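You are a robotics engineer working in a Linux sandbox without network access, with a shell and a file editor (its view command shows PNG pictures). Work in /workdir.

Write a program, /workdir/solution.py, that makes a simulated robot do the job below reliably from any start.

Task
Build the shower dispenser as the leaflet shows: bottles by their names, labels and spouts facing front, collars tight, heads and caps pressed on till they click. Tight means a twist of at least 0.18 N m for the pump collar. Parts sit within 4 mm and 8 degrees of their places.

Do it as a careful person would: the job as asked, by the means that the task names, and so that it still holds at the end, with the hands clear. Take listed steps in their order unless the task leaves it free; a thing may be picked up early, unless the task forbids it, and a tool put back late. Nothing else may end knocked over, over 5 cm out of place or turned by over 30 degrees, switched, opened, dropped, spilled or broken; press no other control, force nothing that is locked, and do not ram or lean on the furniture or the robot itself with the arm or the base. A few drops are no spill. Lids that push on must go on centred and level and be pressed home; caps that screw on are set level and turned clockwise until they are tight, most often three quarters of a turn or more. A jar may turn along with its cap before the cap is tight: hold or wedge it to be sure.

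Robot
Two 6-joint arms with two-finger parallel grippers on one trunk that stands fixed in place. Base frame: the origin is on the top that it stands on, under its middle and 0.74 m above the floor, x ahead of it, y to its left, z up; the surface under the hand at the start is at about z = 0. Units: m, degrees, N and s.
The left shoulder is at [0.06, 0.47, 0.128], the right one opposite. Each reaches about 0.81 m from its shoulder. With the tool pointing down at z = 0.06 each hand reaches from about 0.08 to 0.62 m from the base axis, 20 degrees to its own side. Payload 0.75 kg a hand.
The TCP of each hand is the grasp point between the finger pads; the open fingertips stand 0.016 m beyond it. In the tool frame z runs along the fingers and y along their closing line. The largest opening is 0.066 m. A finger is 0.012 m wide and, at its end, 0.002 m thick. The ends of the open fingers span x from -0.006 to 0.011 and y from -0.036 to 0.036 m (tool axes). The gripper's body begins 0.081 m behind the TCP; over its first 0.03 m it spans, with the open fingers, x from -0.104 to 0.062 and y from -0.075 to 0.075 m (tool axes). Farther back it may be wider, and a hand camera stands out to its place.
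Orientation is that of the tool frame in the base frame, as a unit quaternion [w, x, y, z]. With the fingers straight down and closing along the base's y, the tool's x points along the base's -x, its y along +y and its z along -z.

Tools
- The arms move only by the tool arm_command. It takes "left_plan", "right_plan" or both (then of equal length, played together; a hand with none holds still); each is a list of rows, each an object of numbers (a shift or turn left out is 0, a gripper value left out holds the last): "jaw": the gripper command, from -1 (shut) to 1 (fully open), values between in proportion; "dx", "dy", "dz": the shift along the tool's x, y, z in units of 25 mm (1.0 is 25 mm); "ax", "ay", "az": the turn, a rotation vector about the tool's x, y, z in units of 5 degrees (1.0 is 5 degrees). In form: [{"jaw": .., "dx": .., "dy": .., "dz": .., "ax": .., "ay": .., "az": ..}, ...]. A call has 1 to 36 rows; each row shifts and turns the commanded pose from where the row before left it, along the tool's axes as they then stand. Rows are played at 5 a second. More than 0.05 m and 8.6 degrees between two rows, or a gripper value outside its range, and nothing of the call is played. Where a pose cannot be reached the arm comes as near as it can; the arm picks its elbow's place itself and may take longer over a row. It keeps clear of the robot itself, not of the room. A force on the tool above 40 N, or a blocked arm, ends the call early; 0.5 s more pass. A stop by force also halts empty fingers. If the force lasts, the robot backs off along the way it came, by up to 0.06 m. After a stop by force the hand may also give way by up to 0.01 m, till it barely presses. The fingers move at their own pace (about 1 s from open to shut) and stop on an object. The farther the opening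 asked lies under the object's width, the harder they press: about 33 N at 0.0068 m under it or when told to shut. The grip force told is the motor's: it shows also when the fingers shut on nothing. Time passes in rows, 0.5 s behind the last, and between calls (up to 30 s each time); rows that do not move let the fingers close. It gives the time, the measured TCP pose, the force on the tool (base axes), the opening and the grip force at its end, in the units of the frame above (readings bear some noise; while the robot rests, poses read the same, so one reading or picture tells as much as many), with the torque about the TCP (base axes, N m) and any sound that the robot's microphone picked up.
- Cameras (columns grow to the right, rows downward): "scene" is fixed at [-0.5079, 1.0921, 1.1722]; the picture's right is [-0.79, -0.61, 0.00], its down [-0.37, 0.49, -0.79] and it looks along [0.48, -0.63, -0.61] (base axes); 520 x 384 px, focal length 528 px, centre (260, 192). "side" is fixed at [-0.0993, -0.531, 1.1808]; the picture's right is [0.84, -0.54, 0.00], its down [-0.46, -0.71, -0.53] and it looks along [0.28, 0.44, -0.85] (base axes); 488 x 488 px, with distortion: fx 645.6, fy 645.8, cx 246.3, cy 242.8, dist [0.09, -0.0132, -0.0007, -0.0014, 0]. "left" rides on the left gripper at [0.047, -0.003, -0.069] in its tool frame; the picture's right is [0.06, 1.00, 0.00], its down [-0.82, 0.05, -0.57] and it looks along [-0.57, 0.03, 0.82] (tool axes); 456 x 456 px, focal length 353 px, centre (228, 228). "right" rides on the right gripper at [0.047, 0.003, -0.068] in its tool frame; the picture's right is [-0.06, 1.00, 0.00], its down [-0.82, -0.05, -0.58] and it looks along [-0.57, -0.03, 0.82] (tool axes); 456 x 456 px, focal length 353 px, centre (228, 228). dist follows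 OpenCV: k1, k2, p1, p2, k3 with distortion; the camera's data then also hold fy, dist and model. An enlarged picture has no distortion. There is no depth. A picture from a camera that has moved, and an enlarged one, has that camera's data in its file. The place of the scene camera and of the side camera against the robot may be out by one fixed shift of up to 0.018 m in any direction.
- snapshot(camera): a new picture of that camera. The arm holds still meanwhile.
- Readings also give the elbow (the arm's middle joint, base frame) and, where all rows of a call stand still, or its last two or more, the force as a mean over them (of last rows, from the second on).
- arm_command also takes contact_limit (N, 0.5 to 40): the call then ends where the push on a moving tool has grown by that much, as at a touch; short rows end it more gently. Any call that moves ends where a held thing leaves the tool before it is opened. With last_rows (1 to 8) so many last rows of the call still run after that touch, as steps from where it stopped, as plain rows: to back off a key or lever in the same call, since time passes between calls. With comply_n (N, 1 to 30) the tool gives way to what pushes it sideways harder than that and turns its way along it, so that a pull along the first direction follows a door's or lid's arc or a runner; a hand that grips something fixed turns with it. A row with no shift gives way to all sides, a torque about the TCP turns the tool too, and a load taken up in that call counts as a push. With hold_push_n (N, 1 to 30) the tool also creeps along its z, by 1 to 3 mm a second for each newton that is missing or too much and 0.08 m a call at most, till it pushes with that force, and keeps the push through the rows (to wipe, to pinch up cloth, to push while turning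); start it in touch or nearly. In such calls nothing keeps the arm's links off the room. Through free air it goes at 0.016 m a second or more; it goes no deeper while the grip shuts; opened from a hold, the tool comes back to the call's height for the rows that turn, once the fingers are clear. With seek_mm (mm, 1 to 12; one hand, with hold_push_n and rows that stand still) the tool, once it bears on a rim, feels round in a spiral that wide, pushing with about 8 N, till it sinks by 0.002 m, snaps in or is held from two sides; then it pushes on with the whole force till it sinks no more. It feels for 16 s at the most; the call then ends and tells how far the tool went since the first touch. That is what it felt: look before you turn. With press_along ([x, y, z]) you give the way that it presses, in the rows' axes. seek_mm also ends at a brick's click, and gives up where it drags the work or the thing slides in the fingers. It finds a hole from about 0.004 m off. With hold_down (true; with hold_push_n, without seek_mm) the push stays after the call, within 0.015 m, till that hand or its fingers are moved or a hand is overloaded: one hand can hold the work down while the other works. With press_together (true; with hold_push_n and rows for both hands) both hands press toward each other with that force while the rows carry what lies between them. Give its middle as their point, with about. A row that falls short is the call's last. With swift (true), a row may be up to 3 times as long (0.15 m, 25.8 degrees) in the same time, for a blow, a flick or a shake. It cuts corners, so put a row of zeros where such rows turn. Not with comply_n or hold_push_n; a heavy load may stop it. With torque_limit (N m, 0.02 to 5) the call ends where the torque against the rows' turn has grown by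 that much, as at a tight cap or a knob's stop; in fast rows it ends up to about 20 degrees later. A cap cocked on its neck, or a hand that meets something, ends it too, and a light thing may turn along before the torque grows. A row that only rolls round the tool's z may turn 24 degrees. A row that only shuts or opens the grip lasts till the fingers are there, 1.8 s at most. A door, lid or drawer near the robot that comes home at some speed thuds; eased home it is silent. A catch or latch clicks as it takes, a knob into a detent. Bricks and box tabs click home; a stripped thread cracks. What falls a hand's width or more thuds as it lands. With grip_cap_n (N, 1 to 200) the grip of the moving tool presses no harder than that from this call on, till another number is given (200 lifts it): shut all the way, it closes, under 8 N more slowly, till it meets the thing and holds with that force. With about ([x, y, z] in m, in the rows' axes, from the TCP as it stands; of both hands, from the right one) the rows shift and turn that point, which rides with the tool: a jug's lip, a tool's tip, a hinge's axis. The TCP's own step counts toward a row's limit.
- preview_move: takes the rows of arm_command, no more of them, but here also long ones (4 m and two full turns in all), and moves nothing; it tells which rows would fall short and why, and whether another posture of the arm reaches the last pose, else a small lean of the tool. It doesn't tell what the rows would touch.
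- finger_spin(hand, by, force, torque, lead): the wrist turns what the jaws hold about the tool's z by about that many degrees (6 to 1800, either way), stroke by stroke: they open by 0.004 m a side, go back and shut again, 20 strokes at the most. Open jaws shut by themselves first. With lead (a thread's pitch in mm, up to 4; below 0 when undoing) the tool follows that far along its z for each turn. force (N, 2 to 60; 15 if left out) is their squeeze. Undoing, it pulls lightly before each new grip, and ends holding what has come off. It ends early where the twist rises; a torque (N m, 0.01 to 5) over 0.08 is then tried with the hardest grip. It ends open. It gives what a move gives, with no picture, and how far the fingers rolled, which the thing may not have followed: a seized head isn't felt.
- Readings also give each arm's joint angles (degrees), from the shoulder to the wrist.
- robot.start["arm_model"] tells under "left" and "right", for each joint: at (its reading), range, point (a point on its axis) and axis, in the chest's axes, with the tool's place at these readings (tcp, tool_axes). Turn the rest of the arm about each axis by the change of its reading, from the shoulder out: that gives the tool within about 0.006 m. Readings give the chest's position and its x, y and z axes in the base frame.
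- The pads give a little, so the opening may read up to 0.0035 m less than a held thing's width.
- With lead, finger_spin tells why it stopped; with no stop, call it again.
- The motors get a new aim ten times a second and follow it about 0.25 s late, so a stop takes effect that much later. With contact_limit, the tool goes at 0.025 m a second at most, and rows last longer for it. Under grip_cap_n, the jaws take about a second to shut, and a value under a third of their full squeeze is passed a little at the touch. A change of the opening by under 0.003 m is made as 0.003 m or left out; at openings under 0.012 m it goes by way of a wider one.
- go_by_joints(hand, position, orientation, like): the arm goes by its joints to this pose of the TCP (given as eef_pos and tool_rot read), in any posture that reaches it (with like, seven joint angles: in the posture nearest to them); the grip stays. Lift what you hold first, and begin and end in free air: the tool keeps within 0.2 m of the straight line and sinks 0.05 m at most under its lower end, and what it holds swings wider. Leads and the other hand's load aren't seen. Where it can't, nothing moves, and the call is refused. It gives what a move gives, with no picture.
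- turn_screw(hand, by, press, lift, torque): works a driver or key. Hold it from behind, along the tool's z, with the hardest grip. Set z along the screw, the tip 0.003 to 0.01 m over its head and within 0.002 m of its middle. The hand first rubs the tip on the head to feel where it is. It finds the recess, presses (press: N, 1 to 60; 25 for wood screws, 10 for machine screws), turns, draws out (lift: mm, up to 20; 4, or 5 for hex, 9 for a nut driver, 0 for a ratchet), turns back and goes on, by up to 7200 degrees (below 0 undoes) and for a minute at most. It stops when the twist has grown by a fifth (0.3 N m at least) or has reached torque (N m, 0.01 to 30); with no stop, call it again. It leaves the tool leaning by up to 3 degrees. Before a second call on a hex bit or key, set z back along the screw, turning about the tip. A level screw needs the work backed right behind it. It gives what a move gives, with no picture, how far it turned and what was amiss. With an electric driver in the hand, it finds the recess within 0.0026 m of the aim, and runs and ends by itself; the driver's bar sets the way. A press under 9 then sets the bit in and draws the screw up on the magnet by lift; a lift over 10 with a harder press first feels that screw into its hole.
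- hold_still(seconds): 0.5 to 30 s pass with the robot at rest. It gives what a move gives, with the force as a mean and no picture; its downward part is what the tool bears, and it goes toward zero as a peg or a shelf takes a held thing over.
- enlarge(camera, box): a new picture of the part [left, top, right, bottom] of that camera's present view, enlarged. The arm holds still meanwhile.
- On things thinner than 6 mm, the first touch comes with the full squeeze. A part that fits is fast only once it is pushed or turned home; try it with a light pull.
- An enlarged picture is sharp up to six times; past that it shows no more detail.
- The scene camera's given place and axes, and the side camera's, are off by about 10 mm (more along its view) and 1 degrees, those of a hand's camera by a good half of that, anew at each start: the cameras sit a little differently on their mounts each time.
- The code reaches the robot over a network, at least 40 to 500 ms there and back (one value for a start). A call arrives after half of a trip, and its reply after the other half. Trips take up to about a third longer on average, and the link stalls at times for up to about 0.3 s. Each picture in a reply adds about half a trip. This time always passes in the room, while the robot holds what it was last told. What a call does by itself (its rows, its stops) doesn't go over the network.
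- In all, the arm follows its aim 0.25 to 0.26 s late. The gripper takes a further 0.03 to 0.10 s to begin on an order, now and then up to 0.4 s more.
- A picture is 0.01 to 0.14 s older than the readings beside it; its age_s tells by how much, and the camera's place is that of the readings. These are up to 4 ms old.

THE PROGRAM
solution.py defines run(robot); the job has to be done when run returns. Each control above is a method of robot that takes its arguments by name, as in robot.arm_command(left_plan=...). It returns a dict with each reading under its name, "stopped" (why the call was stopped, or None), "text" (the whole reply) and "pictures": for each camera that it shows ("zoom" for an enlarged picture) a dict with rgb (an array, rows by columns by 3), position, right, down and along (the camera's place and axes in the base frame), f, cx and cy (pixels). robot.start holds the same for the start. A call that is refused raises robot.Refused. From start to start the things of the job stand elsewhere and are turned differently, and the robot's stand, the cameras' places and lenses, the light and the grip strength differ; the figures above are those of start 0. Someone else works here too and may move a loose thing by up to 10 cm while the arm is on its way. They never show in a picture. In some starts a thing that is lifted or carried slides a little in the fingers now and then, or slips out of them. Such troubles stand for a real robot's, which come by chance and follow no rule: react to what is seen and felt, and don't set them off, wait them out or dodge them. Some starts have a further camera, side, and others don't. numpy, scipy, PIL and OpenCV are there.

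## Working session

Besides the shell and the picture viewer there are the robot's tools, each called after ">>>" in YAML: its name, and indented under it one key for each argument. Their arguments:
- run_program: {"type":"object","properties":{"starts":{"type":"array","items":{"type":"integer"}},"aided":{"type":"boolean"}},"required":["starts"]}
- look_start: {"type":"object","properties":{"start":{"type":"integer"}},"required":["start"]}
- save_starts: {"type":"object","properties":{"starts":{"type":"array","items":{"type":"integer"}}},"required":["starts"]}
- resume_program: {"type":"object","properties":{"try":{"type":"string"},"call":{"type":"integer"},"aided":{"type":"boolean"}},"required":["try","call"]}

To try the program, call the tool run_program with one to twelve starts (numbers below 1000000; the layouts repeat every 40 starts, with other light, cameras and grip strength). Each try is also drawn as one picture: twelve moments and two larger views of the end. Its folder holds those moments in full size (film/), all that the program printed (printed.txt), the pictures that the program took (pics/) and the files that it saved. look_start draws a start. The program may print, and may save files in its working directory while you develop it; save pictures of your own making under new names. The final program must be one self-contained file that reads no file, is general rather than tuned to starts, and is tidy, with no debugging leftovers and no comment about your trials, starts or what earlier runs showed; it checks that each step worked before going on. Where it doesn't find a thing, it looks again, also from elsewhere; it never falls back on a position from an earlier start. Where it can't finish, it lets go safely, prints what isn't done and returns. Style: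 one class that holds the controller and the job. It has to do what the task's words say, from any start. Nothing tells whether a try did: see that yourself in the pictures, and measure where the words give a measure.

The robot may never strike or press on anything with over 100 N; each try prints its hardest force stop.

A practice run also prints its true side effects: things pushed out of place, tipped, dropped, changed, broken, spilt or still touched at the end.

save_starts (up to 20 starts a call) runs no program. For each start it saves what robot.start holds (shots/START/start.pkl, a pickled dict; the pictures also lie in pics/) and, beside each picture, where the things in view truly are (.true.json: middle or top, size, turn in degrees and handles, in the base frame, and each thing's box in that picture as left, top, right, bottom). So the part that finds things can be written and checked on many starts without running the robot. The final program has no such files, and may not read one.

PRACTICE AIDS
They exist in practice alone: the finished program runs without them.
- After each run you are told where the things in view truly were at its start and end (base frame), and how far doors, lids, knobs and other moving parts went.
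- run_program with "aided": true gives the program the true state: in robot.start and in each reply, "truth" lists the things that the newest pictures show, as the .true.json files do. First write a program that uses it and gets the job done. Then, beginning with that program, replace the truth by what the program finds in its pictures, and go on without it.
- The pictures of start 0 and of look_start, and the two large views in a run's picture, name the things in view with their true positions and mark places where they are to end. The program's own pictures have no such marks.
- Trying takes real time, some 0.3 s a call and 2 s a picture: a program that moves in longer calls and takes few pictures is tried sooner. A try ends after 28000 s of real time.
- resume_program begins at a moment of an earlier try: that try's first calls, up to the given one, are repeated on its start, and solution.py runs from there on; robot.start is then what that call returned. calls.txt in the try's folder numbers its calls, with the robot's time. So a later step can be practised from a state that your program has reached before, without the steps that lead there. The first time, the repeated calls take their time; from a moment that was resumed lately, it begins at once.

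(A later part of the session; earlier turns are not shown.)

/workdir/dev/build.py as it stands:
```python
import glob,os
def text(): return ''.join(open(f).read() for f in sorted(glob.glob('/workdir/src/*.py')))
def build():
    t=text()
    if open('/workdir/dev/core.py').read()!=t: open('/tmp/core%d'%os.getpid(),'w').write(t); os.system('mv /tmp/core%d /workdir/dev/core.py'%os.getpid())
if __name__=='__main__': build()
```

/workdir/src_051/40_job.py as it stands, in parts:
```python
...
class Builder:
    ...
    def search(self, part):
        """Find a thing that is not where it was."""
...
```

```bash
cd /workdir && cat src/40_job.py
```

```text
# --------------------------------------------------------------------- job

THREAD_PITCH, TIGHT = 0.003, 0.19  # m per turn; N m over the twist of free running
NUDGES = np.array([(0.0015, 0), (0, 0.0015), (0.003, 0)])  # along the tool's x and y, to find a seat


class Builder:
    """Drives the arms and builds the dispenser. A step that fails raises RuntimeError."""

    def __init__(self, robot):
        self.robot = robot
        self.reading = robot.start
        self.arms = [make_arm(name, robot.start) for name in ("left", "right")]
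        self.fixtures = [(MAST, np.eye(4))] + [(ARM_FOOT, at(*arm.shoulder[:2])) for arm in self.arms]
        self.base = np.eye(4)
        self.parts, self.sounds = [], []

    # -- moving

    def send(self, arm, rows, may_stop=False, **options):
        """Play rows; tells whether they ran to their end."""
        for first in range(0, len(rows), 36):
            try:
                self.note(self.robot.arm_command(**{arm.name + "_plan": rows[first:first + 36]}, **options))
            except self.robot.Refused:
                start_afresh(arm)
                raise
            stopped = self.reading["stopped"]
            if stopped:
                arm.command = arm.q
            elif "out of reach" in self.reading["text"]:
                start_afresh(arm)
                stopped = f"the {arm.name} arm fell short of its way"
            if arm.held and (arm.opening < arm.held.kind.width - 0.005 or "left the tool" in (stopped or "")):
                part, arm.held = arm.held, None
                part.pose, part.lost = self.tool(arm) @ part.in_hand, True
                raise RuntimeError(f"the {part.kind.name} slipped out of the fingers")
            if stopped and not may_stop:
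                raise RuntimeError(stopped)
            if stopped:
                return False
        return True

    def note(self, reading):
        self.reading = reading
        if reading.get("heard"):
            self.sounds.append(str(reading["heard"]))
        for arm in self.arms:
            arm.q = backward(at(*-arm.shoulder) @ read_pose(reading, arm.name))
            arm.opening = reading[arm.name + "_gripper_width"]

    def clicked(self, since):
        """Whether something has snapped home, and not come off again, after so many sounds."""
        sounds = " ".join(self.sounds[since:])
        return max(sounds.rfind("snap"), sounds.rfind("click")) > sounds.rfind("pop")

    def tool(self, arm):
        return tool_pose(arm, arm.q)

    def follow(self, arm, way, speed=0.17, ending=REST, learn=0.7, **options):
        """Move through postures; what is missed at the end corrects the commands that follow."""
        rows, last = [], arm.q
        for q in paced([arm.q, *way], speed):
            moved = abs(q - last) > JITTER
            arm.direction = np.where(moved, np.sign(q - last), arm.direction)
            last = np.where(moved, q, last)
            command = q + arm.bias + lead(q, arm.direction)
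            rows += short_rows(arm.command, command)
            arm.command = command
        done = self.send(arm, rows + ending, **options)
        if done:
            arm.bias = (arm.bias + learn * (way[-1] - arm.q).clip(-1.5, 1.5)).clip(-4, 4)
        return done

    def glide(self, arm, pose, speed=0.06, **options):
        return self.follow(arm, straight(arm, self.tool(arm), pose), speed, SHIVER + REST, **options)

    def settle(self, arm, pose, tolerance=0.0006):
        """Come to a pose exactly; tells whether the way down to it was free."""
        bias, held_up = arm.bias, 0
        for tries in range(8):
            self.glide(arm, pose)
            off = (self.tool(arm) - pose)[:3, 3]
            held_up = held_up + off[2] if off[2] > 0.0018 else 0
            if held_up > 0.009:
                arm.bias = bias
                return False
            if norm(off * [1, 1, 0.4]) < tolerance * max(1, tries / 2):
                break
        return True

    def preview(self, arm, postures):
        """What the robot, which keeps clear of itself, says of a way through postures."""
        way = [arm.command, *postures[::-1 - len(postures) // 36][::-1]]
        return self.robot.preview_move(**{arm.name + "_plan": [row(*step) for step in zip(way, way[1:])]})["text"]

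    def cross(self, arm, q):
        """Go to a posture by the best way that the robot can follow."""
        ways = routes(arm, q, self.obstacles())
        allowed = (way for way in ways if "short" not in self.preview(arm, paced([arm.q, *way], 0.1)))
        self.follow(arm, next(allowed, ways[0]))

    def travel(self, arm, q):
        self.park(self.other(arm))
        arm.parked = False
        self.cross(arm, q)

    def park(self, arm):
        """Take an arm out of the way; it ends on a pose given outright, from which later rows count."""
        if not arm.parked:
            q = outlook(arm, 15, 0.2, 0.28)
            self.cross(arm, q)
            pose = at(*arm.shoulder) @ forward(q)
            quaternion = np.roll(Rotation.from_matrix(pose[:3, :3]).as_quat(), 1)
            self.note(self.robot.go_by_joints(hand=arm.name, position=pose[:3, 3].tolist(),
                                              orientation=quaternion.tolist()))
            arm.command, arm.bias, arm.parked = q, np.zeros(6), True

    def set_jaw(self, arm, opening, force=200):
        self.send(arm, [{"jaw": float(np.clip(2 * opening / OPEN - 1, -1, 1))}], grip_cap_n=force)

    def other(self, arm):
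        return self.arms[arm is self.arms[0]]

    def nearer_arm(self, pose):
        return min(self.arms, key=lambda arm: norm(pose[:2, 3] - arm.shoulder[:2]))

    # -- looking

    def obstacles(self, *without):
        hidden_parts = [arm.held for arm in self.arms] + list(without)
        return self.fixtures + [(BASE, self.base)] + [
            (part.kind.form, part.pose) for part in self.parts
            if not part.lost and not any(part is other for other in hidden_parts)]

    def seated(self):
        return [part for part in self.parts if part.seat is not None]

    def free_seats(self, kind):
        return [self.base @ seat for seat in kind.seats if not any(part.seat is seat for part in self.parts)]

    def assembly(self):
        return joined([(BASE, np.zeros(3))]
                      + [(part.kind.form, apply(part.seat, (0, 0, part.proud))) for part in self.seated()])

    def look(self, arm):
        picture = self.robot.snapshot(camera=arm.name)["pictures"][arm.name]
        return make_view(arm, picture, arm.opening)

    def look_from(self, arm, postures):
        """Views from postures that lie high over everything."""
        views = []
        for q in postures:
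            if q is not None:
                if views or not self.parts:
                    self.follow(arm, [q])
                else:
                    self.travel(arm, q)
                views.append(self.look(arm))
        return views

    def first_sight(self, arm, views):
        """A view that shows the base plainly, if need be a new one, and the base's rough place."""
        farther = (view for inward in (75, 55, 95, 35)
                   for view in self.look_from(arm, [outlook(arm, inward, 0.4, 0.3, 10)]))
        for view in itertools.chain(views, farther):
            if (found := spot_base(place_view(view))).plain:
                return view, at(*found.pose[:2, 3])
        raise RuntimeError("the base is not to be seen")

    def survey(self, arm):
        """Views of the arm's side of the table. The arm's errors are learnt from those of the base."""
        arm.parked, arm.error = False, 0 * ERROR_SPREAD
        views = self.look_from(arm, [outlook(arm, inward, 0.17, 0.3, -8) for inward in (-12, 25, 62, 100)]
                               + [outlook(arm, inward, 0.33, 0.3) for inward in (85, 65)])
        arm.table, arm.sightings = usual_colour(views), [sight_fingers(arm, views)]
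        calibrate(arm, self.base)
        first, guess = self.first_sight(arm, views[:-3:-1])
        if arm is self.arms[0]:
            self.base = guess
        close = self.look_from(arm, [
            gaze(arm, apply(guess, (-0.02, 0, DECK)), arm.side * roll, lean, distance, 0.2)
            for roll, lean, distance in ((150, 20, 0.33), (80, 10, 0.33), (0, 0, 0.31),
                                         (0, 25, 0.4), (-80, 10, 0.33), (-155, 35, 0.36))])
        for rough, batch in ((True, [first] + close), (False, views + close)):
            fits = [spot_base(view) if rough else sight_base(view, [self.base]) for view in batch]
            arm.sightings[1:] = [sighting(view.q, view, found) for view, found in zip(batch, fits) if found.plain]
            calibrate(arm, self.base)
            if arm is self.arms[0]:
                self.base = at(*-arm.error[STAND][:2]) @ self.base
            misfits = calibrate(arm, self.base)
            for view in views + close:
                place_view(view)
        if (misfits < 6).sum() < 6:
            raise RuntimeError(f"the {arm.name} arm's sightings of the base do not agree")
        views += close + self.look_from(arm, [outlook(arm, inward, 0.31, 0.3) for inward in (42, 20, -2)])
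        self.park(arm)
        return views

    def prepare(self):
        """Views of the whole table, with both arms calibrated against the base."""
        self.withdraw()
        views = [view for arm in self.arms for view in self.survey(arm)]
        shift = np.mean([arm.error[STAND] for arm in self.arms], 0) * [1, 1, 0]
        self.base = at(*-shift) @ self.base
        for arm in self.arms:
            calibrate(arm, self.base)
        return [place_view(view) for view in views]

    def scan(self):
        """Fresh views of the whole table, from other places than the survey's."""
        return [view for arm in self.arms for view in self.look_from(
            arm, [outlook(arm, inward, 0.2, 0.3) for inward in (-20, 10, 45, 80, 105)]
            + [outlook(arm, inward, 0.42, 0.28, 10) for inward in (75, 55, 35, 15)])]

    def look_around(self, arm, pose, rolls=(-70, 0, 70)):
        target = pose[:3, 3] * [1, 1, 0]
        return self.look_from(arm, [gaze(arm, target, roll, 0, 0.38, 0.22, 22) for roll in rolls])

    def take_stock(self, views):
        """Find everything on the table, the large things first."""
        self.parts, fresh = [], []
        for kind in (LEAFLET_STAND, PUMP_RACK, SHOWER_GEL, SHAMPOO, CONDITIONER, LOCK_BAR, DRIP_GRID,
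                     PUMP_COLLAR, PUMP_HEAD, LOCK_CAP):
            count = len(kind.seats) or 1
            poses = find(views, kind, self.obstacles(), count)
            if len(poses) < count:
                fresh = fresh or self.scan()
                poses += find(fresh, kind, self.obstacles() + [(kind.form, pose) for pose in poses],
                              count - len(poses))
            for pose in poses + [None] * (count - len(poses)):
                self.parts.append(make_part(kind, pose))
            if kind is PUMP_RACK:
                rack = self.parts[-1]
                self.parts += [make_part(SOAP_PUMP, None if rack.lost else rack.pose @ hole, rack, hole)
                               for hole in RACK_HOLES]
        for part in self.parts:
            if part.kind.form is BOTTLE and not part.lost:
                self.read_label(part, views)

    def read_label(self, part, views):
        """Turn a bottle's pose so that its front is the side with the label."""
        arm, views, tried = self.nearer_arm(part.pose), list(views), []
        target = apply(part.pose, (0, 0, 0.045))
        rolls = [wrap(bearing((part.pose @ side)[:, 0]) - bearing(target - arm.shoulder)) for side in SIDES]
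        while True:
            marks = label_marks(views, part.pose, self.obstacles(part))
            if marks.max() > 0.5 or (marks.max() >= 0 and (marks < -0.25).sum() == 3):
                break
            untried = [(aside, side) for aside in (0, 35, -35) for side in np.argsort(np.abs(rolls))
                       if (aside, side) not in tried and (marks[side] >= -0.25 or marks.max() < 0)]
            if not untried:
                break
            aside, side = untried[0]
            tried.append(untried[0])
            roll = np.clip(wrap(rolls[side] + aside), -160, 160)
            views += self.look_from(arm, [gaze(arm, target, roll, 0, 0.24, 0.18, 30)])
        part.pose = part.pose @ SIDES[marks.argmax()]

    def places_to_look(self, kind, last, others):
        """Views and the region to search in them: near a thing's last place, then everywhere,
        then close to what looks most like it."""
        def near(pose, reach):
            region = np.clip(pose[:2, 3] + [[-reach], [reach]], *TABLE)
            return self.look_around(self.nearer_arm(pose), pose), region

        if last is not None:
            yield near(last, 0.28)
        views = self.scan()
        yield views, TABLE
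        for pose in find(views, kind, others, 3, least=0.25):
            yield near(pose, 0.15)

    def hangs_somewhere(self, pump):
        """Whether a pump that has left the fingers hangs in its rack or in a bottle."""
        hole = pump.home.pose @ pump.hole
        for pose in sorted([hole, *self.free_seats(SOAP_PUMP)], key=lambda pose: apart(pose, pump.pose)):
            arm = self.nearer_arm(pose)
            for view in self.look_from(arm, [gaze(arm, apply(pose, (0, 0, FLANGE)), 0, 0, 0.18, 0.22)]):
                if examine(view, SOAP_PUMP, pose, self.obstacles(pump)).sure > 0.7:
                    pump.pose, pump.rack, pump.lost = pose, pump.home if pose is hole else None, False
                    return True
        return False

    def search(self, part):
        """Find a thing that is not where it was."""
        thing = part.rack or part
        if thing.kind is SOAP_PUMP and self.hangs_somewhere(thing):
            return
        pumps = [other for other in self.parts if other.rack is thing]
        others = self.obstacles(thing, *pumps)
        for views, region in self.places_to_look(thing.kind, thing.pose, others):
            if poses := views and find(views, thing.kind, others, 1, region):
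                break
        else:
            raise RuntimeError(f"the {thing.kind.name} is not to be seen")
        if pumps and thing.pose is not None and poses[0][:3, 0] @ thing.pose[:3, 0] < 0:
            poses[0] = poses[0] @ turn(2, 180)
        part.vouched = thing.pose is not None and apart(poses[0], thing.pose) < 0.004
        thing.pose, thing.lost = poses[0], False
        for pump in pumps:
            pump.pose, pump.lost = thing.pose @ pump.hole, False
        if thing.kind.form is BOTTLE:
            self.read_label(thing, views)

    def move_base(self, pose):
        self.base = at(*pose[:2, 3], 0, bearing(pose[:, 0]))
        for part in self.seated():
            part.pose = self.base @ part.seat @ at(z=part.proud)

    def beside_base(self, arm):
        """All that may hide the dispenser from an arm's camera."""
< truncated lines 315-561 >
...arm.held.kind
        for nudge in NUDGES:
            base, seat = self.hover(arm, seat)
            goal = base @ seat @ inverse(part.in_hand)
            self.glide(arm, at(z=kind.lift) @ goal)
            for sign in (0, 1, -1):
                self.glide(arm, at(z=kind.entry + 0.014) @ goal)
                goal = at(*goal[:2, :2] @ nudge * sign) @ self.aim(arm, seat, base)
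                if not self.has_room(arm, goal):
                    break
                self.glide(arm, at(z=kind.entry + 0.009) @ goal)
                if self.settle(arm, at(z=kind.entry + 0.005) @ goal):
                    height = self.lower(arm, goal, kind.entry + 0.005, kind.rest)
                    if kind.clicks:
                        height = self.wiggle(arm, goal, kind.rest)
                    if height < kind.rest + 0.003 and not self.has_yielded(arm):
                        return
        raise RuntimeError(f"the {kind.name} does not go into its seat")

    def study(self, part):
        """Fit a small part from several sides, and tell whether it stands upright on its seat."""
        arm = self.nearer_arm(part.pose)
        views = self.look_from(arm, [gaze(arm, part.pose[:3, 3], roll, 0, 0.17, 0.24) for roll in (-70, 0, 70)])
        found = perched(views, part.kind, part.pose, self.obstacles(part))
        shift, lean = departure(part.kind, part.pose, found.pose)
        part.pose, part.lost = found.pose, found.quality < 0.5
        return not part.lost and shift < 0.006 and lean < 8

    def sits(self, arm, part):
        """Whether a part is seen where it was put; if not, its pose is corrected or it counts as lost."""
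        view, kind, socket = self.look(arm), part.kind, inverse(self.base) @ part.pose
        base = self.sight_dispenser(arm, view)
        part.pose = (self.base if base is None else base) @ socket
        others = self.obstacles(part)
        found = refit(view, kind.form, part.pose, (0.002, 0.002, 0.002, 2, 2, kind.play), others)
        off = untwist(inverse(part.pose @ at(z=kind.tip)) @ found.pose @ at(z=kind.tip))
        off[2] -= np.clip(off[2], -kind.rest, 0)
        beside = [item for item in others if item[0] is not BASE]
        part.lost = found.quality < 0.3 or abs(overhang(view, kind, found.pose, beside)) > 0.009
        amiss = part.lost or norm(off[:3]) > 0.0045 or norm(np.degrees(off[3:]) / [7, 7, max(kind.play, 6)]) > 1
        if kind.rest and (amiss or not plainly_at(found, part.pose)):
            return self.study(part)
        if amiss:
            part.pose = found.pose
        return not amiss

    def bring(self, part, seat):
        """Take a part to its seat, by way of other places if need be."""
        kind = part.kind
        for _ in range(6):
            if part.lost:
                self.search(part)
            goal = self.base @ seat
            hold, turned, place = self.plan(part, goal)
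            arm, socket = hold.arm, inverse(self.base) @ place
            if not self.take(part, hold):
                continue
            if place is not goal and kind is not SOAP_PUMP:
                self.put_down(arm, place @ turned)
                continue
            since = len(self.sounds)
            self.insert(arm, socket @ turned)
            part.pose = self.base @ socket @ at(z=kind.rest)
            self.let_go(arm, kind.width)
            part.done = kind.clicks and self.clicked(since)
            if not self.sits(arm, part) and not part.done:
                raise RuntimeError(f"the {kind.name} does not sit in its place")
            if place is goal:
                part.seat, part.proud, part.lost = seat, 0 if part.done else kind.rest, False
                return self.move_base(self.base)
        raise RuntimeError(f"the {kind.name} could not be taken")

    def set_aside(self, part):
        """Move a part that the hands could not get at once the dispenser stands beside it."""
        def handy(pose, limit):
            ways = holds(self.arms, part.kind, pose, part.kind.lift, others)
            return self.best_pair(ways, ways, limit)[1] is not None

        for _ in range(6):
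            if part.lost:
                self.search(part)
            others = self.obstacles(part) + [(kind.form, self.base @ seat)
                                             for kind in STEPS for seat in kind.seats]
            if handy(part.pose, 8):
                return
            spots = free_spots(self.arms, part.kind, others)
            hold, turned, place = self.plan(part, next((spot for spot in spots if handy(spot, 2)), spots[0]))
            if self.take(part, hold):
                self.put_down(hold.arm, place @ turned)

    # -- fastening

    def revisit(self, arm, part, viewpoint):
        """Find a seated part from the posture that viewpoint gives for its pose."""
        kind = part.kind
        self.set_jaw(arm, OPEN)
        for studied in (False, True):
            self.travel(arm, viewpoint(arm, part))
            view = self.look(arm)
            self.sight_dispenser(arm, view)
            others = self.obstacles(part)
            found = refit(view, kind.form, part.pose, (0.002, 0.002, 0.002, 1.5, 1.5, kind.play), others)
            if studied or plainly_at(found, part.pose) and contrast(view, kind, found.pose, others) > 0.3:
                break
            self.find_base(arm)
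            if not self.study(part):
                part.seat, part.done = None, False
                raise RuntimeError(f"the {kind.name} is no longer on its seat")
        part.pose = found.pose

    def push(self, arm, touch, travel, since):
        """Push straight down from a pose, harder and harder, till something has clicked and sits flat."""
        drift = np.zeros(2)
        for force in range(3, 58, 3):
            q = bearing_down(arm, motor_angles(arm, at(*-drift) @ touch), force)
            went = self.follow(arm, [q], 0.03, learn=0, may_stop=True)
            off = (self.tool(arm) - touch)[:3, 3]
            if self.clicked(since) and force >= 24 or not went or off[2] < -travel - 0.005:
                break
            drift = (drift + 0.7 * off[:2]).clip(-0.006, 0.006)

    def press(self, part):
        """Press a cap or a head home with the tips of the shut fingers."""
        arm, kind, since = self.nearer_arm(part.pose), part.kind, len(self.sounds)
        self.revisit(arm, part, over_top)
        touch = poke(arm, apply(part.pose, (0, 0, kind.form.bounds[1, 2])))
        self.set_jaw(arm, 0, 10)
        self.glide(arm, at(z=0.011) @ touch)
        self.settle(arm, at(z=0.005) @ touch)
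        self.lower(arm, touch, 0.005, 0.001)
        self.push(arm, touch, kind.rest, since)
        self.follow(arm, [arm.q], learn=0)
        self.glide(arm, at(z=0.03) @ touch)
        self.set_jaw(arm, OPEN)
        if not self.clicked(since):
            raise RuntimeError(f"the {kind.name} did not click")

    def align(self, part):
        """Turn a head that is home till its spout points to the front."""
        for _ in range(4):
            self.revisit(self.nearer_arm(part.pose), part, over_top)
            askew = bearing((inverse(self.base) @ part.pose)[:, 0])
            if abs(askew) < 5:
                return
            hold = self.plan(part, part.pose)[0]
            if self.take(part, hold, lift=False):
                askew = bearing((inverse(self.base) @ part.pose)[:, 0])
                swing = part.pose @ turn(2, -askew) @ inverse(part.pose)
                self.glide(hold.arm, swing @ self.tool(hold.arm), learn=0)
                self.let_go(hold.arm, part.kind.width)
        raise RuntimeError("the spout does not turn to the front")

    def spin(self, arm, degrees, step):
        """Turn the wrist clockwise, following the thread; tells the twist at the end."""
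        count = max(1, round(degrees / step))
        for _ in range(count):
            arm.command = backward(forward(arm.command) @ at(z=THREAD_PITCH * step / 360, yaw=step))
        rows = [{"az": step / 5, "dz": THREAD_PITCH * step / 360 / 0.025}] * count
        self.send(arm, rows, may_stop=True, **({"torque_limit": 0.07} if step > 1 else {}))
        return -self.tool(arm)[:3, 2] @ self.reading[arm.name + "_ft_torque"]

    def stroke(self, arm):
        """Turn the gripped collar as far as the wrist goes; tells whether it became tight.

        Against a twist the wrist goes in small steps. The fewer of the noisy readings show that
        twist, the higher they have to be."""
        gripped, running, felt, wary = arm.opening, [min(self.spin(arm, 2, 1), 0.1)], [], 0
        while arm.q[5] < 130 + 20 * bool(wary) and arm.opening > gripped - 0.0015 and len(felt) < 12:
            now = self.spin(arm, 2, 1) if wary else self.spin(arm, min(135 - arm.q[5], 48), 3)
            excess = now - max(np.median(running), 0.04)
            felt = felt + [excess] if wary else []
            if any(np.mean(felt[-count:]) > TIGHT + 0.15 / count for count in range(2, len(felt) + 1)):
                return True
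            wary = 5 if self.reading["stopped"] or excess > 0.08 else max(wary - 1, 0)
            running += [] if wary else [now]
        return False

    def tighten(self, part):
        """Screw a collar down, stroke by stroke, with the hand upright on its axis."""
        arm, width = self.nearer_arm(part.pose), part.kind.width
        self.revisit(arm, part, on_axis)
        self.set_jaw(arm, width + 0.009)
        for _ in range(10):
            self.follow(arm, [on_axis(arm, part, 0.02)], ending=SHIVER + REST)
            found = refit(self.look(arm), COLLAR, part.pose, (0.0015, 0.0015, 0.0015, 1, 1, 0),
                          self.obstacles(part))
            if found.quality < 0.5 or apart(found.pose, part.pose) > 0.003:
                raise RuntimeError("the collar has moved")
            part.pose = at(*apply(found.pose, (0, 0, 0.016)) - [0, 0, 0.016])
            if not self.settle(arm, tool_pose(arm, on_axis(arm, part, 0.001)), 0.0008):
                raise RuntimeError("the fingers met something over the collar")
            self.set_jaw(arm, 0)
            if abs(arm.opening - width) > 0.004:
                raise RuntimeError("the fingers did not close on the collar")
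            self.follow(arm, [bearing_down(arm, arm.q, 3)], 0.03, learn=0)
            tight = self.stroke(arm)
            part.pose = at(z=-THREAD_PITCH * (arm.q[5] - WOUND_BACK) / 360) @ part.pose
            part.proud = part.pose[2, 3] - part.seat[2, 3]
            self.follow(arm, [arm.q], learn=0)
            self.set_jaw(arm, width + 0.009)
            self.glide(arm, self.tool(arm) @ at(z=-0.045 if tight else -0.02))
            if tight and part.proud > 0.0035:
                raise RuntimeError("the collar jams before it is down")
            if tight:
                return
        raise RuntimeError("the collar does not get tight")

    # -- the job

    def free_hands(self):
        """After a mishap: back off, and stand down what is held."""
        for arm in self.arms:
            part = arm.held
            if arm.parked and not part:
                continue
            if not part:
                self.set_jaw(arm, arm.opening + 0.008)
            height = self.tool(arm)[2, 3] + 0.04 + (part.kind.entry if part else 0)
            self.follow(arm, raised(arm, arm.q, min(height, 0.28)), 0.06, learn=0, may_stop=True)
            start_afresh(arm)
            if part:
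                self.check_grip(arm, self.look(arm))
                places, in_hand = free_spots([arm], part.kind, self.obstacles()), eased(part.in_hand)
                if part.kind is SOAP_PUMP:
                    places, in_hand = [part.home.pose @ part.hole], part.in_hand
                turns = [turn(2, yaw) for yaw in range(0, 360, part.kind.period)]
                poses = (place @ turned for place in places for turned in turns)
                self.put_down(arm, self.landing(arm, poses, in_hand))

    def attempt(self, step, *arguments):
        for tries in range(5):
            try:
                if tries or any(arm.held for arm in self.arms):
                    self.free_hands()
                return step(*arguments)
            except (RuntimeError, self.robot.Refused) as trouble:
                if tries == 4:
                    raise RuntimeError(trouble) from trouble
                print("Trying again:", trouble)

    def fix(self, part, seat):
        if part.seat is None:
            self.bring(part, seat)
        if part.kind is PUMP_COLLAR:
            self.tighten(part)
        elif part.kind.clicks and not part.done:
            self.press(part)
        part.done, part.proud = True, 0
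        self.move_base(self.base)
        if part.kind is PUMP_HEAD:
            self.align(part)

    def install(self, kind, seat):
        loose = [part for part in self.parts if part.kind is kind and part.seat is None]
        part = min(loose, key=lambda part: np.inf if part.lost else apart(part.pose, self.base @ seat))
        self.attempt(self.fix, part, seat)

    def check_labels(self):
        """Look at the bottles from the front, and turn any that shows no label there."""
        arm, target = self.nearer_arm(self.base), apply(self.base, (-0.023, 0, 0.06))
        roll = wrap(bearing(self.base[:, 0]) - bearing(target - arm.shoulder))
        views = self.look_from(arm, [gaze(arm, target, roll, 0, 0.25, 0.2, 24)])
        for part in self.seated():
            if part.kind.form is BOTTLE and views:
                if label_marks(views, part.pose, self.obstacles(part))[0] < -0.25:
                    self.read_label(part, views)
                if part.pose[:3, 0] @ self.base[:3, 0] < 0.7:
                    part.seat, part.done = None, False

    def steps_left(self):
        return [(kind, seat) for kind in STEPS for seat in kind.seats
                if not any(part.seat is seat and part.done for part in self.parts)]

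    def assemble(self, kinds):
        for kind, seat in self.steps_left():
            if kind in kinds:
                self.install(kind, seat)

    def build(self):
        self.attempt(self.take_stock, self.attempt(self.prepare))
        for part in self.parts:
            if part.kind in (LOCK_CAP, PUMP_COLLAR, PUMP_HEAD) and not part.lost:
                with contextlib.suppress(RuntimeError):  # it is only a precaution
                    self.attempt(self.set_aside, part)
        self.assemble([DRIP_GRID, *BOTTLES])
        self.attempt(self.check_labels)
        self.assemble(STEPS)

    def withdraw(self):
        for arm in self.arms:
            self.park(arm)

    def work(self):
        for phase in (self.build, lambda: self.attempt(self.withdraw)):
            try:
                phase()
            except Exception as trouble:
                print("Giving up:", trouble)
        left = [kind.name for kind, _ in self.steps_left()]
        print("Not fitted: " + ", ".join(left) if left else "The dispenser is built.")


def run(robot):
    Builder(robot).work()
```

```bash
cd /workdir && sed -n 63,100p runs/051_start127/log.txt | cut -c1-220; sed -n '376,430p' runs/051_start127/calls.txt | cut -c1-200; grep -n "cap\|VERDICT\|verdict" dev/rig.py
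```

```text
#320 INSTALL lock cap 0.11 t529
#322  plan left 60 -10 0.15 [-80  43  64   7  67 127] 
#327    still_there examine [ 0.5 -1.   0.5  0.  -0.  -0. ] q0.85 n53 c0.99
#329    still_there examine [ 0.2 -0.4  0.3 -0.  -0.  -0. ] q0.87 n53 c0.99
#334    take refit [ 0.3  0.3  0.1 -0.   0.   0. ] q0.94 n28 
#339    grip [ 0.5  0.2  0.5 -0.   0.  -0. ] q1.00 w0.0169 
#340    sight_dispenser fit [ 0.2  0.8  0.2 -0.1 -0.2  0.1] q0.77 n359 
#343    grip [ 0.   0.2 -0.4 -0.   0.  -0. ] q0.96 w0.0169 
#343    aim refit [ 0.2  0.  -0.  -0.   0.  -0. ] q0.76 n21 
#352    lower [ 0.1 -0.3 15.1] -> [ 0.7  0.2  2.1 -0.5 -0.4 -0.2] 
#353    seated cap [-0.2 -0.2 -0.2 -0.  -0.   0. ] q0.94 n28 
#358    sight_dispenser fit [ 0.  -0.3  0.2 -0.1 -0.3 -0.1] q0.78 n695 
#358    sits refit [ 0.6  0.5  0.5  0.   0.6 -0. ] q0.88 n53 
#362    sight_dispenser fit [ 0.1  0.3  0.5  0.  -0.  -0.1] q0.63 n185 
#362    revisit refit [-0.1  0.   0.7  0.1 -0.1  0. ] q0.79 n53 
#362    contrast 0.99
#367    lower [-0.5  0.2  4.8] -> [-0.2  0.6  0.9 -0.  -0.1  0.2] 
#374   HEARD snap arm_command
#375    push 8 [-0.2  0.2 -2.   0.4  0.3 -0.1] [-4.3, 5.5, 18.9]
#378 INSTALL lock cap -0.11 t632
#383  plan right 300 -10 0.18 [80 32 84 11 70 47] 
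#387    still_there examine [ 0.1  0.9 -0.2  0.  -0.   0. ] q0.87 n51 c1.00
#389    still_there examine [-0.3  0.1  0.7 -0.1  0.  -0. ] q0.89 n52 c0.97
#395    take refit [-0.1 -0.   0.1 -0.  -0.   0. ] q0.95 n32 
#400    grip [ 0.1 -0.5  0.4 -0.  -0.2 -0.1] q0.91 w0.0169 
#401    sight_dispenser fit [-0.4  0.5 -0.4  0.1 -0.2  0.1] q0.76 n215 
#404    grip [ 0.   0.8 -0.1 -0.  -0.1 -0.1] q0.97 w0.0169 
#404    aim refit [-0.6  0.5 -0.  -0.  -0.  -0. ] q0.90 n20 
#413    lower [-0.2  0.2 14.3] -> [ 0.9  0.4  2.2  0.4 -0.4  0.3] 
#414    seated cap [ 0.4 -0.2 -0.1 -0.2  0.2  0.1] q0.93 n32 
#416   HEARD snap arm_command
#419    sight_dispenser fit [ 0.2 -0.1 -0.1  0.  -0.3 -0.2] q0.81 n616 
#419    sits refit [ 1.1  1.2 -0.   1.7  0.2  0. ] q0.81 n50 
#419 INSTALL pump 0.07 t691
#421  plan right 270 20 1.24 [ 37   7 103   0  51   7] 
#425    still_there examine [-1.3  0.2  0.6  0.  -0.   0. ] q0.88 n75 c1.13
#427    still_there examine [-0.4  0.3  0.1  0.  -0.1  0. ] q0.79 n75 c1.04
#432    take refit [ 0.4  0.1 -0.3  0.  -0.   0. ] q0.81 n47 
376 627.9 s arm_command
377 630.1 s arm_command
378 631.8 s arm_command
379 632.4 s preview_move
380 636.0 s arm_command
381 637.0 s go_by_joints
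382 637.1 s preview_move
383 637.2 s preview_move
384 638.1 s arm_command
385 638.4 s preview_move
386 643.4 s arm_command
387 643.6 s snapshot
388 646.3 s arm_command
389 646.4 s snapshot
390 648.2 s arm_command
391 650.0 s arm_command
392 651.9 s arm_command
393 653.7 s arm_command
394 655.1 s arm_command
395 655.2 s snapshot
396 657.4 s arm_command
397 659.5 s arm_command
398 659.8 s preview_move
399 663.2 s arm_command
400 663.4 s snapshot
401 663.9 s preview_move
402 666.4 s arm_command
403 668.4 s arm_command
404 668.6 s snapshot
405 669.3 s preview_move
406 671.2 s arm_command
407 673.1 s arm_command
408 675.0 s arm_command
409 676.8 s arm_command
410 678.7 s arm_command
411 680.5 s arm_command
412 682.4 s arm_command
413 684.3 s arm_command
414 684.4 s snapshot
415 686.3 s arm_command
416 687.4 s arm_command
417 690.0 s arm_command
418 691.3 s arm_command
419 691.4 s snapshot
420 692.3 s preview_move
421 692.4 s preview_move
422 693.3 s arm_command
423 693.6 s preview_move
424 696.4 s arm_command
425 696.6 s snapshot
426 699.0 s arm_command
427 699.2 s snapshot
428 700.8 s arm_command
429 703.0 s arm_command
430 704.9 s arm_command
8:TRUE={'drip grid':DRIP_GRID,'lock bar':LOCK_BAR,'shampoo dispenser bottle':SHAMPOO,'conditioner dispenser bottle':CONDITIONER,'shower gel dispenser bottle':SHOWER_GEL,'lock cap':LOCK_CAP,'soap pump':SOAP_PUMP,'pump collar':PUMP_COLLAR,'pump head':PUMP_HEAD}
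136:def verdict(T):
153:    finally: j.robot.snapshot(camera='scene'); say('VERDICT',verdict(j.robot.truth)); print(verdict(j.robot.truth)); j.dump(); say('real %.0f cpu %.0f'%(time.time()-t0,time.process_time()))
```

```bash
cd /workdir && sed -n 312,565p src/40_job.py
```

```text
    def beside_base(self, arm):
        """All that may hide the dispenser from an arm's camera."""
        others = [item for item in self.obstacles(*self.seated()) if item[0] is not BASE]
        return others + ([(arm.held.kind.form, self.tool(arm) @ arm.held.in_hand)] if arm.held else [])

    def sight_dispenser(self, arm, view):
        """The base's pose as a view has it, or None if the view does not show it near its place."""
        form, others = self.assembly(), self.beside_base(arm)
        found = fit([view], form, self.base, (0.0015, 0.0015, 0.0007, 0.15, 0.15, 0.5), (8, 6, 4, 3, 3), others)
        if found.quality < 0.6:
            wider = refit(view, form, self.base, (0.006, 0.006, 0.0007, 0.15, 0.15, 3), others)
            agreed = apart(wider.pose, found.pose) < 0.003
            found = found if agreed else wider
            if found.quality < (0.38 if agreed else 0.55):
                return None
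        if found.count > 150:
            self.move_base(found.pose)
        return found.pose

    def way_is_free(self, arm, shift):
        way = [motor_angles(arm, at(*shift * t) @ self.tool(arm)) for t in np.linspace(0.2, 1, 5)]
        return within_reach(way[-1]) and gaps_along(arm, way, self.obstacles()).min() > 0.008

    def track_base(self, arm, view):
        """The base's pose from over a seat; the hand moves aside if it sees too little."""
        form, others, tool = self.assembly(), self.beside_base(arm), self.tool(arm)
        shifts = [turn(2, yaw)[:2, 0] * length for length in (0, 0.035, 0.07) for yaw in range(0, 360, 45)]
        shift = max((shift for shift in shifts if not shift.any() or self.way_is_free(arm, shift)),
                    key=lambda shift: min(160, len(visible_edges(view, form, at(*-shift) @ self.base,
                                                                 others).points)))
        if shift.any():
            self.glide(arm, at(*shift) @ tool)
            view = self.look(arm)
        return self.sight_dispenser(arm, view)

    def find_base(self, first):
        """Look for the base from high up, in case it has been moved; if need be with the other hand."""
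        form, found = self.assembly(), []
        for arm, (roll, lean) in itertools.product((first, self.other(first)),
                                                   ((0, 10), (70, 10), (-70, 10), (0, 30))):
            q = gaze(arm, apply(self.base, (-0.02, 0, 0.04)), roll, lean, 0.38, 0.3, 18)
            for view in self.look_from(arm, [q]):
                others = self.beside_base(arm)
                starts = slide(view, form, [at(x, y) @ self.base @ turn(2, yaw) for yaw in range(-36, 37, 3)
                                            for x in (-0.08, 0, 0.08) for y in (-0.08, 0, 0.08)],
                               np.eye(3)[:2], 0.04, others)
                found += [best_fit(view, form, [], start, (0.003, 0.003, 0.0007, 0.15, 0.15, 2), others)
                          for start in starts[:4]]
            best = max(found, key=lambda match: (match.quality - 0.4) * match.count, default=None)
            if best and best.quality > 0.5 and best.count > 150:
                return self.move_base(best.pose)
        raise RuntimeError("the base is not to be seen")

    def check_grip(self, arm, view):
        """See how the held part sits in the fingers."""
        part, tool = arm.held, self.tool(arm)
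        part.in_hand = inverse(tool) @ in_fingers(view, part.kind, tool, part.in_hand).pose

    # -- handling

    def allows(self, arm, q):
        """Whether the robot would go to a posture."""
        self.park(self.other(arm))
        return "last pose" not in self.preview(arm, np.linspace(arm.command, q, 9)[1:])

    def has_room(self, arm, tool, gap=-SPARE):
        """Whether the arm could bring its load down to a pose of the tool and let go there."""
        low, high = (motor_angles(arm, at(z=rise) @ tool) for rise in (0, arm.held.kind.entry + 0.01))
        balls = arm_balls(arm, low, arm.opening + 0.01)
        return (within_reach(low, 2) and within_reach(high, np.array([2, 2, 10, 2, 2, 2]))
                and all(z > radius for _, _, z, radius in balls if radius)
                and clearances(self.obstacles(), [balls])[0] > gap and self.allows(arm, low))

    def landing(self, arm, poses, in_hand):
        """The first of some poses at which an arm can set down what it holds."""
        for pose in poses:
            if self.has_room(arm, pose @ inverse(in_hand), 0.002):
                return pose
        raise RuntimeError(f"the {arm.held.kind.name} cannot be set down as it is held")

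    def best_pair(self, starts, ends, limit):
        """The cheapest pair of holds that the robot allows, if it costs less than limit."""
        for cost, *pair in pairs(starts, ends):
            if cost >= limit:
                break
            for hold in pair:
                if hold.allowed is None:
                    hold.allowed = self.allows(hold.arm, hold.q)
            if all(hold.allowed for hold in pair):
                return cost, pair
        return np.inf, None

    def plan(self, part, goal):
        """A hold to take a part by, how it is turned when set down, and where: at goal or on the way."""
        kind, others = part.kind, self.obstacles(part)
        here = holds(self.arms, kind, part.pose, kind.entry + 0.03, others, kind.makeshifts)
        there = holds(self.arms, kind, goal, kind.lift, others)
        for sort, hold in here.items():
            hold.cost += 0.3 * part.tried.count(sort)
        for hold in there.values():
            if kind.form is BOTTLE or kind.clicks:
                hold.cost += 6 * (hold.lean < -10)  # the camera would see only its top
        (least, chosen), place, detour = self.best_pair(here, there, np.inf), goal, 2 if kind.clicks else 5
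        if least > detour + 1:
            stations = free_spots(self.arms, kind, others)[:40]
            if kind is SOAP_PUMP:
                stations = self.free_seats(kind)
            for station in stations:
                between = holds(self.arms, kind, station, kind.entry + 0.03, others, kind.makeshifts)
                cost, pair = self.best_pair(here, between, least - detour)
                cost += detour + self.best_pair(between, there, least - detour - cost)[0] if pair else 0
                if cost < least:
                    least, chosen, place = cost, pair, station
                if least < detour + 1.5:
                    break
        if chosen is None:
            for pose in find(self.scan(), kind, self.obstacles()):  # something else was taken for it
                part.pose, part.lost = pose, True
            raise RuntimeError(f"no arm can bring the {kind.name} to its place")
        part.tried.append(chosen[0].sort)
        return chosen[0], turn(2, chosen[1].heading - chosen[0].heading), place

    def still_there(self, view, part, slack):
        """Whether a view shows a part about where it is thought to be; its pose is brought up to date."""
        others, before = self.obstacles(part), part.pose
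        found = examine(view, part.kind, before, others, slack)
        doubtful = (found.sure < 0.45 and found.quality < 0.85
                    or abs(overhang(view, part.kind, found.pose, others)) > 0.005)
        part.lost = doubtful and not (part.vouched and found.quality > 0.5)
        if not part.lost:
            part.pose = found.pose
        return not part.lost and apart(part.pose, before) < 0.008

    def take(self, part, hold, lift=True):
        """Grip a part and lift it. Tells whether it was still where the hold was planned for."""
        arm, kind, grip = hold.arm, part.kind, hold.grip
        clear = kind.form.bounds[1, 2] - kind.tip
        self.set_jaw(arm, OPEN)
        self.travel(arm, motor_angles(arm, part.pose @ grip @ at(z=-max(0.05, clear + 0.015))))
        for slack, back in ((0.004, min(clear, 0.03) + 0.006), (0.0015, 0.006)):
            if not self.still_there(self.look(arm), part, slack):
                return False
            if back < 0.01:
                self.set_jaw(arm, kind.width + JAW_ROOM)
            self.glide(arm, part.pose @ grip @ at(z=-back))
        near = norm((self.tool(arm) - part.pose @ grip)[:3, 3]) < 0.012
        if not (near and self.settle(arm, part.pose @ grip, 0.0008)):
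            raise RuntimeError(f"the fingers met something over the {kind.name}")
        self.set_jaw(arm, kind.width - 0.01)
        view = self.look(arm)
        if not -0.004 < arm.opening - kind.width < 0.002 or (
                not part.vouched and abs(overhang(view, kind, part.pose, self.obstacles(part))) > 0.009):
            part.lost = True
            raise RuntimeError(f"the fingers did not close on the middle of the {kind.name}")
        missed = untwist(inverse(self.tool(arm)) @ part.pose @ grip) * [1, 0, 1, 0, 1, 0]
        gripped = refit(view, kind.form, self.tool(arm) @ twist(missed) @ inverse(grip),
                        (0.001, 0.001, 0.0005, 0.3, 0.3, 0.4 * kind.play), self.obstacles(part))
        part.in_hand = inverse(self.tool(arm)) @ gripped.pose
        part.rack, part.vouched, arm.held = None, False, part
        for height in (0.008, kind.entry + 0.018) if lift else ():
            self.glide(arm, at(z=height) @ part.pose @ grip)
        return True

    def lower(self, arm, goal, top, bottom):
        """Lower the tool toward a pose in small steps; tells how high over it the tool came to rest."""
        aim = height = before = top
        while aim > bottom - 0.004 and height > bottom + 0.0003:
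            aim -= 0.003 if aim - bottom < 0.035 else 0.006
            self.glide(arm, at(z=aim) @ goal, learn=0.3 * (before - height > 0.002))
            before, height = height, self.tool(arm)[2, 3] - goal[2, 3]
            if height - aim > 0.0045 and before - height < 0.0012:
                break
        return height

    def let_go(self, arm, width):
        arm.held = None
        self.follow(arm, [arm.q], learn=0)
        self.set_jaw(arm, width + 0.01)
        self.glide(arm, self.tool(arm) @ at(z=-0.055))
        self.set_jaw(arm, OPEN)

    def put_down(self, arm, pose):
        """Stand the held part on the table, or hang a pump back in its rack."""
        part, hangs = arm.held, arm.held.kind is SOAP_PUMP

        def goal():
            return pose @ inverse(part.in_hand if hangs else eased(part.in_hand))

        top = 0.008 + FLANGE * hangs
        self.travel(arm, motor_angles(arm, at(z=top + 0.025) @ goal()))
        self.check_grip(arm, self.look(arm))
        self.glide(arm, at(z=top + 0.004) @ goal())
        if not self.settle(arm, at(z=top) @ goal(), 0.001) or self.lower(arm, goal(), top, 0) > 0.007:
            self.fixtures.append((part.kind.form, pose))
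            raise RuntimeError(f"something is in the way of the {part.kind.name}")
        part.pose, part.rack = pose, part.home
        self.let_go(arm, part.kind.width)

    def aim(self, arm, seat, base):
        """The tool's pose that has the held part in its seat, from a fresh look at both."""
        part, view = arm.held, self.look(arm)
        self.check_grip(arm, view)
        if part.kind.clicks:
            mouth = detail(self.assembly(), seat[:3, 3] + [0, 0, part.kind.entry], 0.032)
            found = refit(view, mouth, base, (0.001, 0.001, 0.0003, 0, 0, 0), self.beside_base(arm))
            if found.quality > 0.5 and found.count > 12:
                base = found.pose
        return base @ seat @ inverse(part.in_hand)

    def hover(self, arm, seat):
        """Carry the held part over a seat and sight the base. Tells the base's pose and the seat,
        turned anew if the part has swung in the fingers till the hand has no room there."""
        part, kind, searched = arm.held, arm.held.kind, False
        for _ in range(4):
            self.travel(arm, motor_angles(arm, at(z=kind.lift) @ self.base @ seat @ inverse(part.in_hand)))
            view = self.look(arm)
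            self.check_grip(arm, view)
            if not self.has_room(arm, self.base @ seat @ inverse(part.in_hand)):
                turns = [turn(2, yaw) for yaw in sorted(wrap(np.arange(0, 360, kind.period)), key=abs)]
                seat = inverse(self.base) @ self.landing(arm, self.base @ seat @ turns, part.in_hand)
            elif (base := self.track_base(arm, view)) is not None:
                return base, seat
            elif searched:
                return self.base, seat
            else:
                self.find_base(arm)
                searched = True
        raise RuntimeError(f"the {kind.name} does not stay put in the fingers")

    def wiggle(self, arm, goal, bottom):
        """Rub the held part round on what holds it up, till it sinks; tells how high the tool ends."""
        height = self.tool(arm)[2, 3] - goal[2, 3]
        pressing = at(z=height - 0.005) @ goal
        for step, radius in enumerate(np.linspace(0.001, 0.002, 8)):
            if height > bottom + 0.002:
                self.glide(arm, at(*turn(2, 100 * step)[:2, 0] * radius) @ pressing, learn=0)
                height = self.tool(arm)[2, 3] - goal[2, 3]
        return height

    def has_yielded(self, arm):
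        """Whether the held part is seen to have been pushed up or round in the fingers."""
        part, tool = arm.held, self.tool(arm)
        found = in_fingers(self.look(arm), part.kind, tool, part.in_hand, self.obstacles())
        shift, swing = departure(part.kind, tool @ part.in_hand, found.pose)
        return found.quality > 0.65 and (shift > 0.005 or swing > 10)

    def insert(self, arm, seat):
        """Bring the held part down into a seat, as far as it goes without force."""
        part, kind = arm.held, arm.held.kind
        for nudge in NUDGES:
            base, seat = self.hover(arm, seat)
            goal = base @ seat @ inverse(part.in_hand)
            self.glide(arm, at(z=kind.lift) @ goal)
```

```bash
cd /workdir && grep -n "HEARD\|VERDICT" runs/051_start127/log.txt | cut -c1-200; sed -n 130,156p dev/rig.py; ls runs/051_start127 runs/051_start127/film; grep -n "def at_cap\|LOCK_CAP =\|PUMP_HEAD =" -A3 src/24_kinds.py
```

```text
80:#374   HEARD snap arm_command
93:#416   HEARD snap arm_command
219:#1017   HEARD snap arm_command
241:#1084   HEARD snap arm_command
269:#1313   HEARD snap arm_command
275:#1324 VERDICT 16 seen, worst 2.2 mm 3 deg; OK
    for p in s.parts:
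        p.kind=KIND[p.kind.name]
        if hasattr(p,'fast'): p.done=p.fast; p.proud=0
        if p.seat is not None: p.seat=min(p.kind.seats,key=lambda x:apart(x,p.seat))
    if robot: s.robot=Proxy(robot,d['n']); JOB[0]=s
    return s
def verdict(T):
    """worst deviations from the finished dispenser (relative to the bar)"""
    if not T: return ''
    T=[t for t in T if t['name'] in TRUE]; bar=[t for t in T if t['name']=='lock bar']
    if not bar: return 'no bar'
    y0=(bar[0]['yaw']+180)%180-90; B=at(*bar[0]['centre'][:2],0,y0); bad=[]; worst=[0,0]
    for t in T:
        k=TRUE[t['name']]; c=k.form.bounds.mean(0); d=min(norm(apply(B@x,c)-t['centre']) for x in k.seats)*1e3
        a=max(abs((t['yaw']+90-y0+k.period/2)%k.period-k.period/2)*(k.period>90),t['tilt']); worst=np.maximum(worst,[d,a])
        if d>3.5 or a>6: bad.append('%s %.0fmm %.0fdeg'%(k.name,d,a))
    return '%d seen, worst %.1f mm %.0f deg; '%(len(T),*worst)+('OK' if not bad else 'BAD(%d) '%len(bad)+', '.join(bad[:3]))
def rundir(r): return glob.glob('/workdir/runs/'+r+'*')[0] if '_' not in r else '/workdir/runs/'+r.replace('_','_start')
def run(robot,ck=None,then=None):
    OUT[0]=open('log.txt','w'); t0=time.time(); j=load(rundir(ck[0])+'/%s.ck'%ck[1],robot) if ck else Rig(robot)
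    try: (then or Rig.build)(j); j.withdraw(); say('DONE'); print('DONE')
    except RuntimeError as e: say('FAILED',e); print('FAILED',e)
    except Exception: say('CRASH',traceback.format_exc()); print('CRASH')
    finally: j.robot.snapshot(camera='scene'); say('VERDICT',verdict(j.robot.truth)); print(verdict(j.robot.truth)); j.dump(); say('real %.0f cpu %.0f'%(time.time()-t0,time.process_time()))
def draw(v,sh,M,z=2,im=None,col=(0,255,0),others=(),gamma=1):
    if im is None: im=cv2.resize((255*(v.pic['rgb'][...,::-1]/255.)**gamma).astype(np.uint8),None,fx=z,fy=z,interpolation=cv2.INTER_CUBIC)
    if sh is not None:
runs/051_start127:
1025.ck
1091.ck
137.ck
178.ck
225.ck
274.ck
320.ck
378.ck
419.ck
476.ck
533.ck
592.ck
710.ck
837.ck
95.ck
954.ck
cal.ck
calls.txt
end.ck
film
film.png
log.pkl
log.txt
pics
printed.txt
shots.pkl
solution.py

runs/051_start127/film:
00_0s.png
01_64s.png
02_137s.png
03_232s.png
04_359s.png
05_547s.png
06_754s.png
07_977s.png
08_1213s.png
09_1498s.png
10_1845s.png
11_2134s.png
37:LOCK_CAP = kind("lock cap", CAP, "red", 15, [at(0, y, 0.119) for y in (POST, -POST)],
38-                width=0.018, tip=0.003, entry=0.01, rest=0.001, clicks=True)
39-SOAP_PUMP = kind("pump", PUMP, None, 15, [at(0, y, NECK - FLANGE) for y in POCKETS],
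40-                 width=0.012, tip=0.1015, lift=0.112, entry=FLANGE, stances=[])
--
43:PUMP_HEAD = kind("pump head", HEAD, "black", 360, [at(0, y, 0.153) for y in POCKETS],
44-                 headings=[heading for heading in range(0, 360, 15) if abs(heading % 180 - 90) <= 30],
45-                 width=0.021, tip=0.002, entry=0.01, rest=0.005, clicks=True, play=25)
46-PUMP_RACK = kind("pump rack", RACK, "amber", 180)
```

```bash
cd /workdir && python3 - <<'E'
import glob,re
for f in sorted(glob.glob('runs/04[0-9]_start*/log.txt')+glob.glob('runs/05*_start*/log.txt')):
    L=open(f).read().split('\n')
    cur=None;out=[]
    for l in L:
        m=re.search(r'INSTALL (.*?) (-?[\d.]+) t',l)
        if m:
            if cur: out.append(cur)
            cur=dict(k=m.group(1),y=m.group(2),push=0,snap=0,pop=0)
        elif cur:
            if ' push ' in l: cur['push']+=1
            if 'HEARD' in l and ('snap' in l or 'click' in l): cur['snap']+=1
            if 'HEARD' in l and 'pop' in l: cur['pop']+=1
    if cur: out.append(cur)
    s=[(c['k'],c['y'],c['snap'],c['pop']) for c in out if c['k'] in('lock cap','pump head') and (c['push']==0 or c['pop'] or c['snap']!=1)]
    if s: print(f, s, [l for l in L if 'VERDICT' in l][-1:] )
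E
```

```text
runs/042_start45/log.txt [('lock cap', '0.11', 1, 0)] ['#1081 VERDICT 16 seen, worst 1.1 mm 2 deg; OK']
runs/042_start48/log.txt [('lock cap', '-0.11', 1, 0)] []
runs/042_start49/log.txt [('lock cap', '-0.11', 1, 0)] []
runs/042_start51/log.txt [('lock cap', '0.11', 1, 0)] ['#1112 VERDICT 16 seen, worst 2.0 mm 3 deg; OK']
runs/042_start52/log.txt [('lock cap', '-0.11', 1, 0)] []
runs/043_start44/log.txt [('lock cap', '0.11', 1, 0), ('pump head', '-0.07', 0, 0)] ['#1304 VERDICT 16 seen, worst 228.5 mm 66 deg; BAD(1) pump head 228mm 66deg']
runs/043_start49/log.txt [('lock cap', '0.11', 1, 0)] ['#1114 VERDICT 14 seen, worst 1.5 mm 3 deg; OK']
runs/043_start52/log.txt [('lock cap', '-0.11', 1, 0)] ['#1097 VERDICT 16 seen, worst 2.3 mm 2 deg; OK']
runs/043_start58/log.txt [('pump head', '0.00', 0, 1)] ['#1151 VERDICT 16 seen, worst 516.9 mm 88 deg; BAD(2) pump head 33mm 88deg, pump head 517mm 55deg']
runs/048_start65/log.txt [('lock cap', '-0.11', 1, 0)] ['#1170 VERDICT 16 seen, worst 2.3 mm 2 deg; OK']
runs/048_start66/log.txt [('lock cap', '0.11', 1, 0)] ['#1200 VERDICT 15 seen, worst 1.5 mm 2 deg; OK']
runs/048_start67/log.txt [('lock cap', '0.11', 1, 0)] ['#1207 VERDICT 16 seen, worst 1.1 mm 2 deg; OK']
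runs/048_start84/log.txt [('lock cap', '0.11', 1, 0), ('lock cap', '-0.11', 1, 0)] ['#1253 VERDICT 16 seen, worst 1.4 mm 2 deg; OK']
runs/050_start123/log.txt [('lock cap', '0.11', 1, 0), ('lock cap', '-0.11', 1, 0)] ['#1176 VERDICT 14 seen, worst 1.7 mm 2 deg; OK']
runs/051_start127/log.txt [('lock cap', '-0.11', 1, 0)] ['#1324 VERDICT 16 seen, worst 2.2 mm 3 deg; OK']
```

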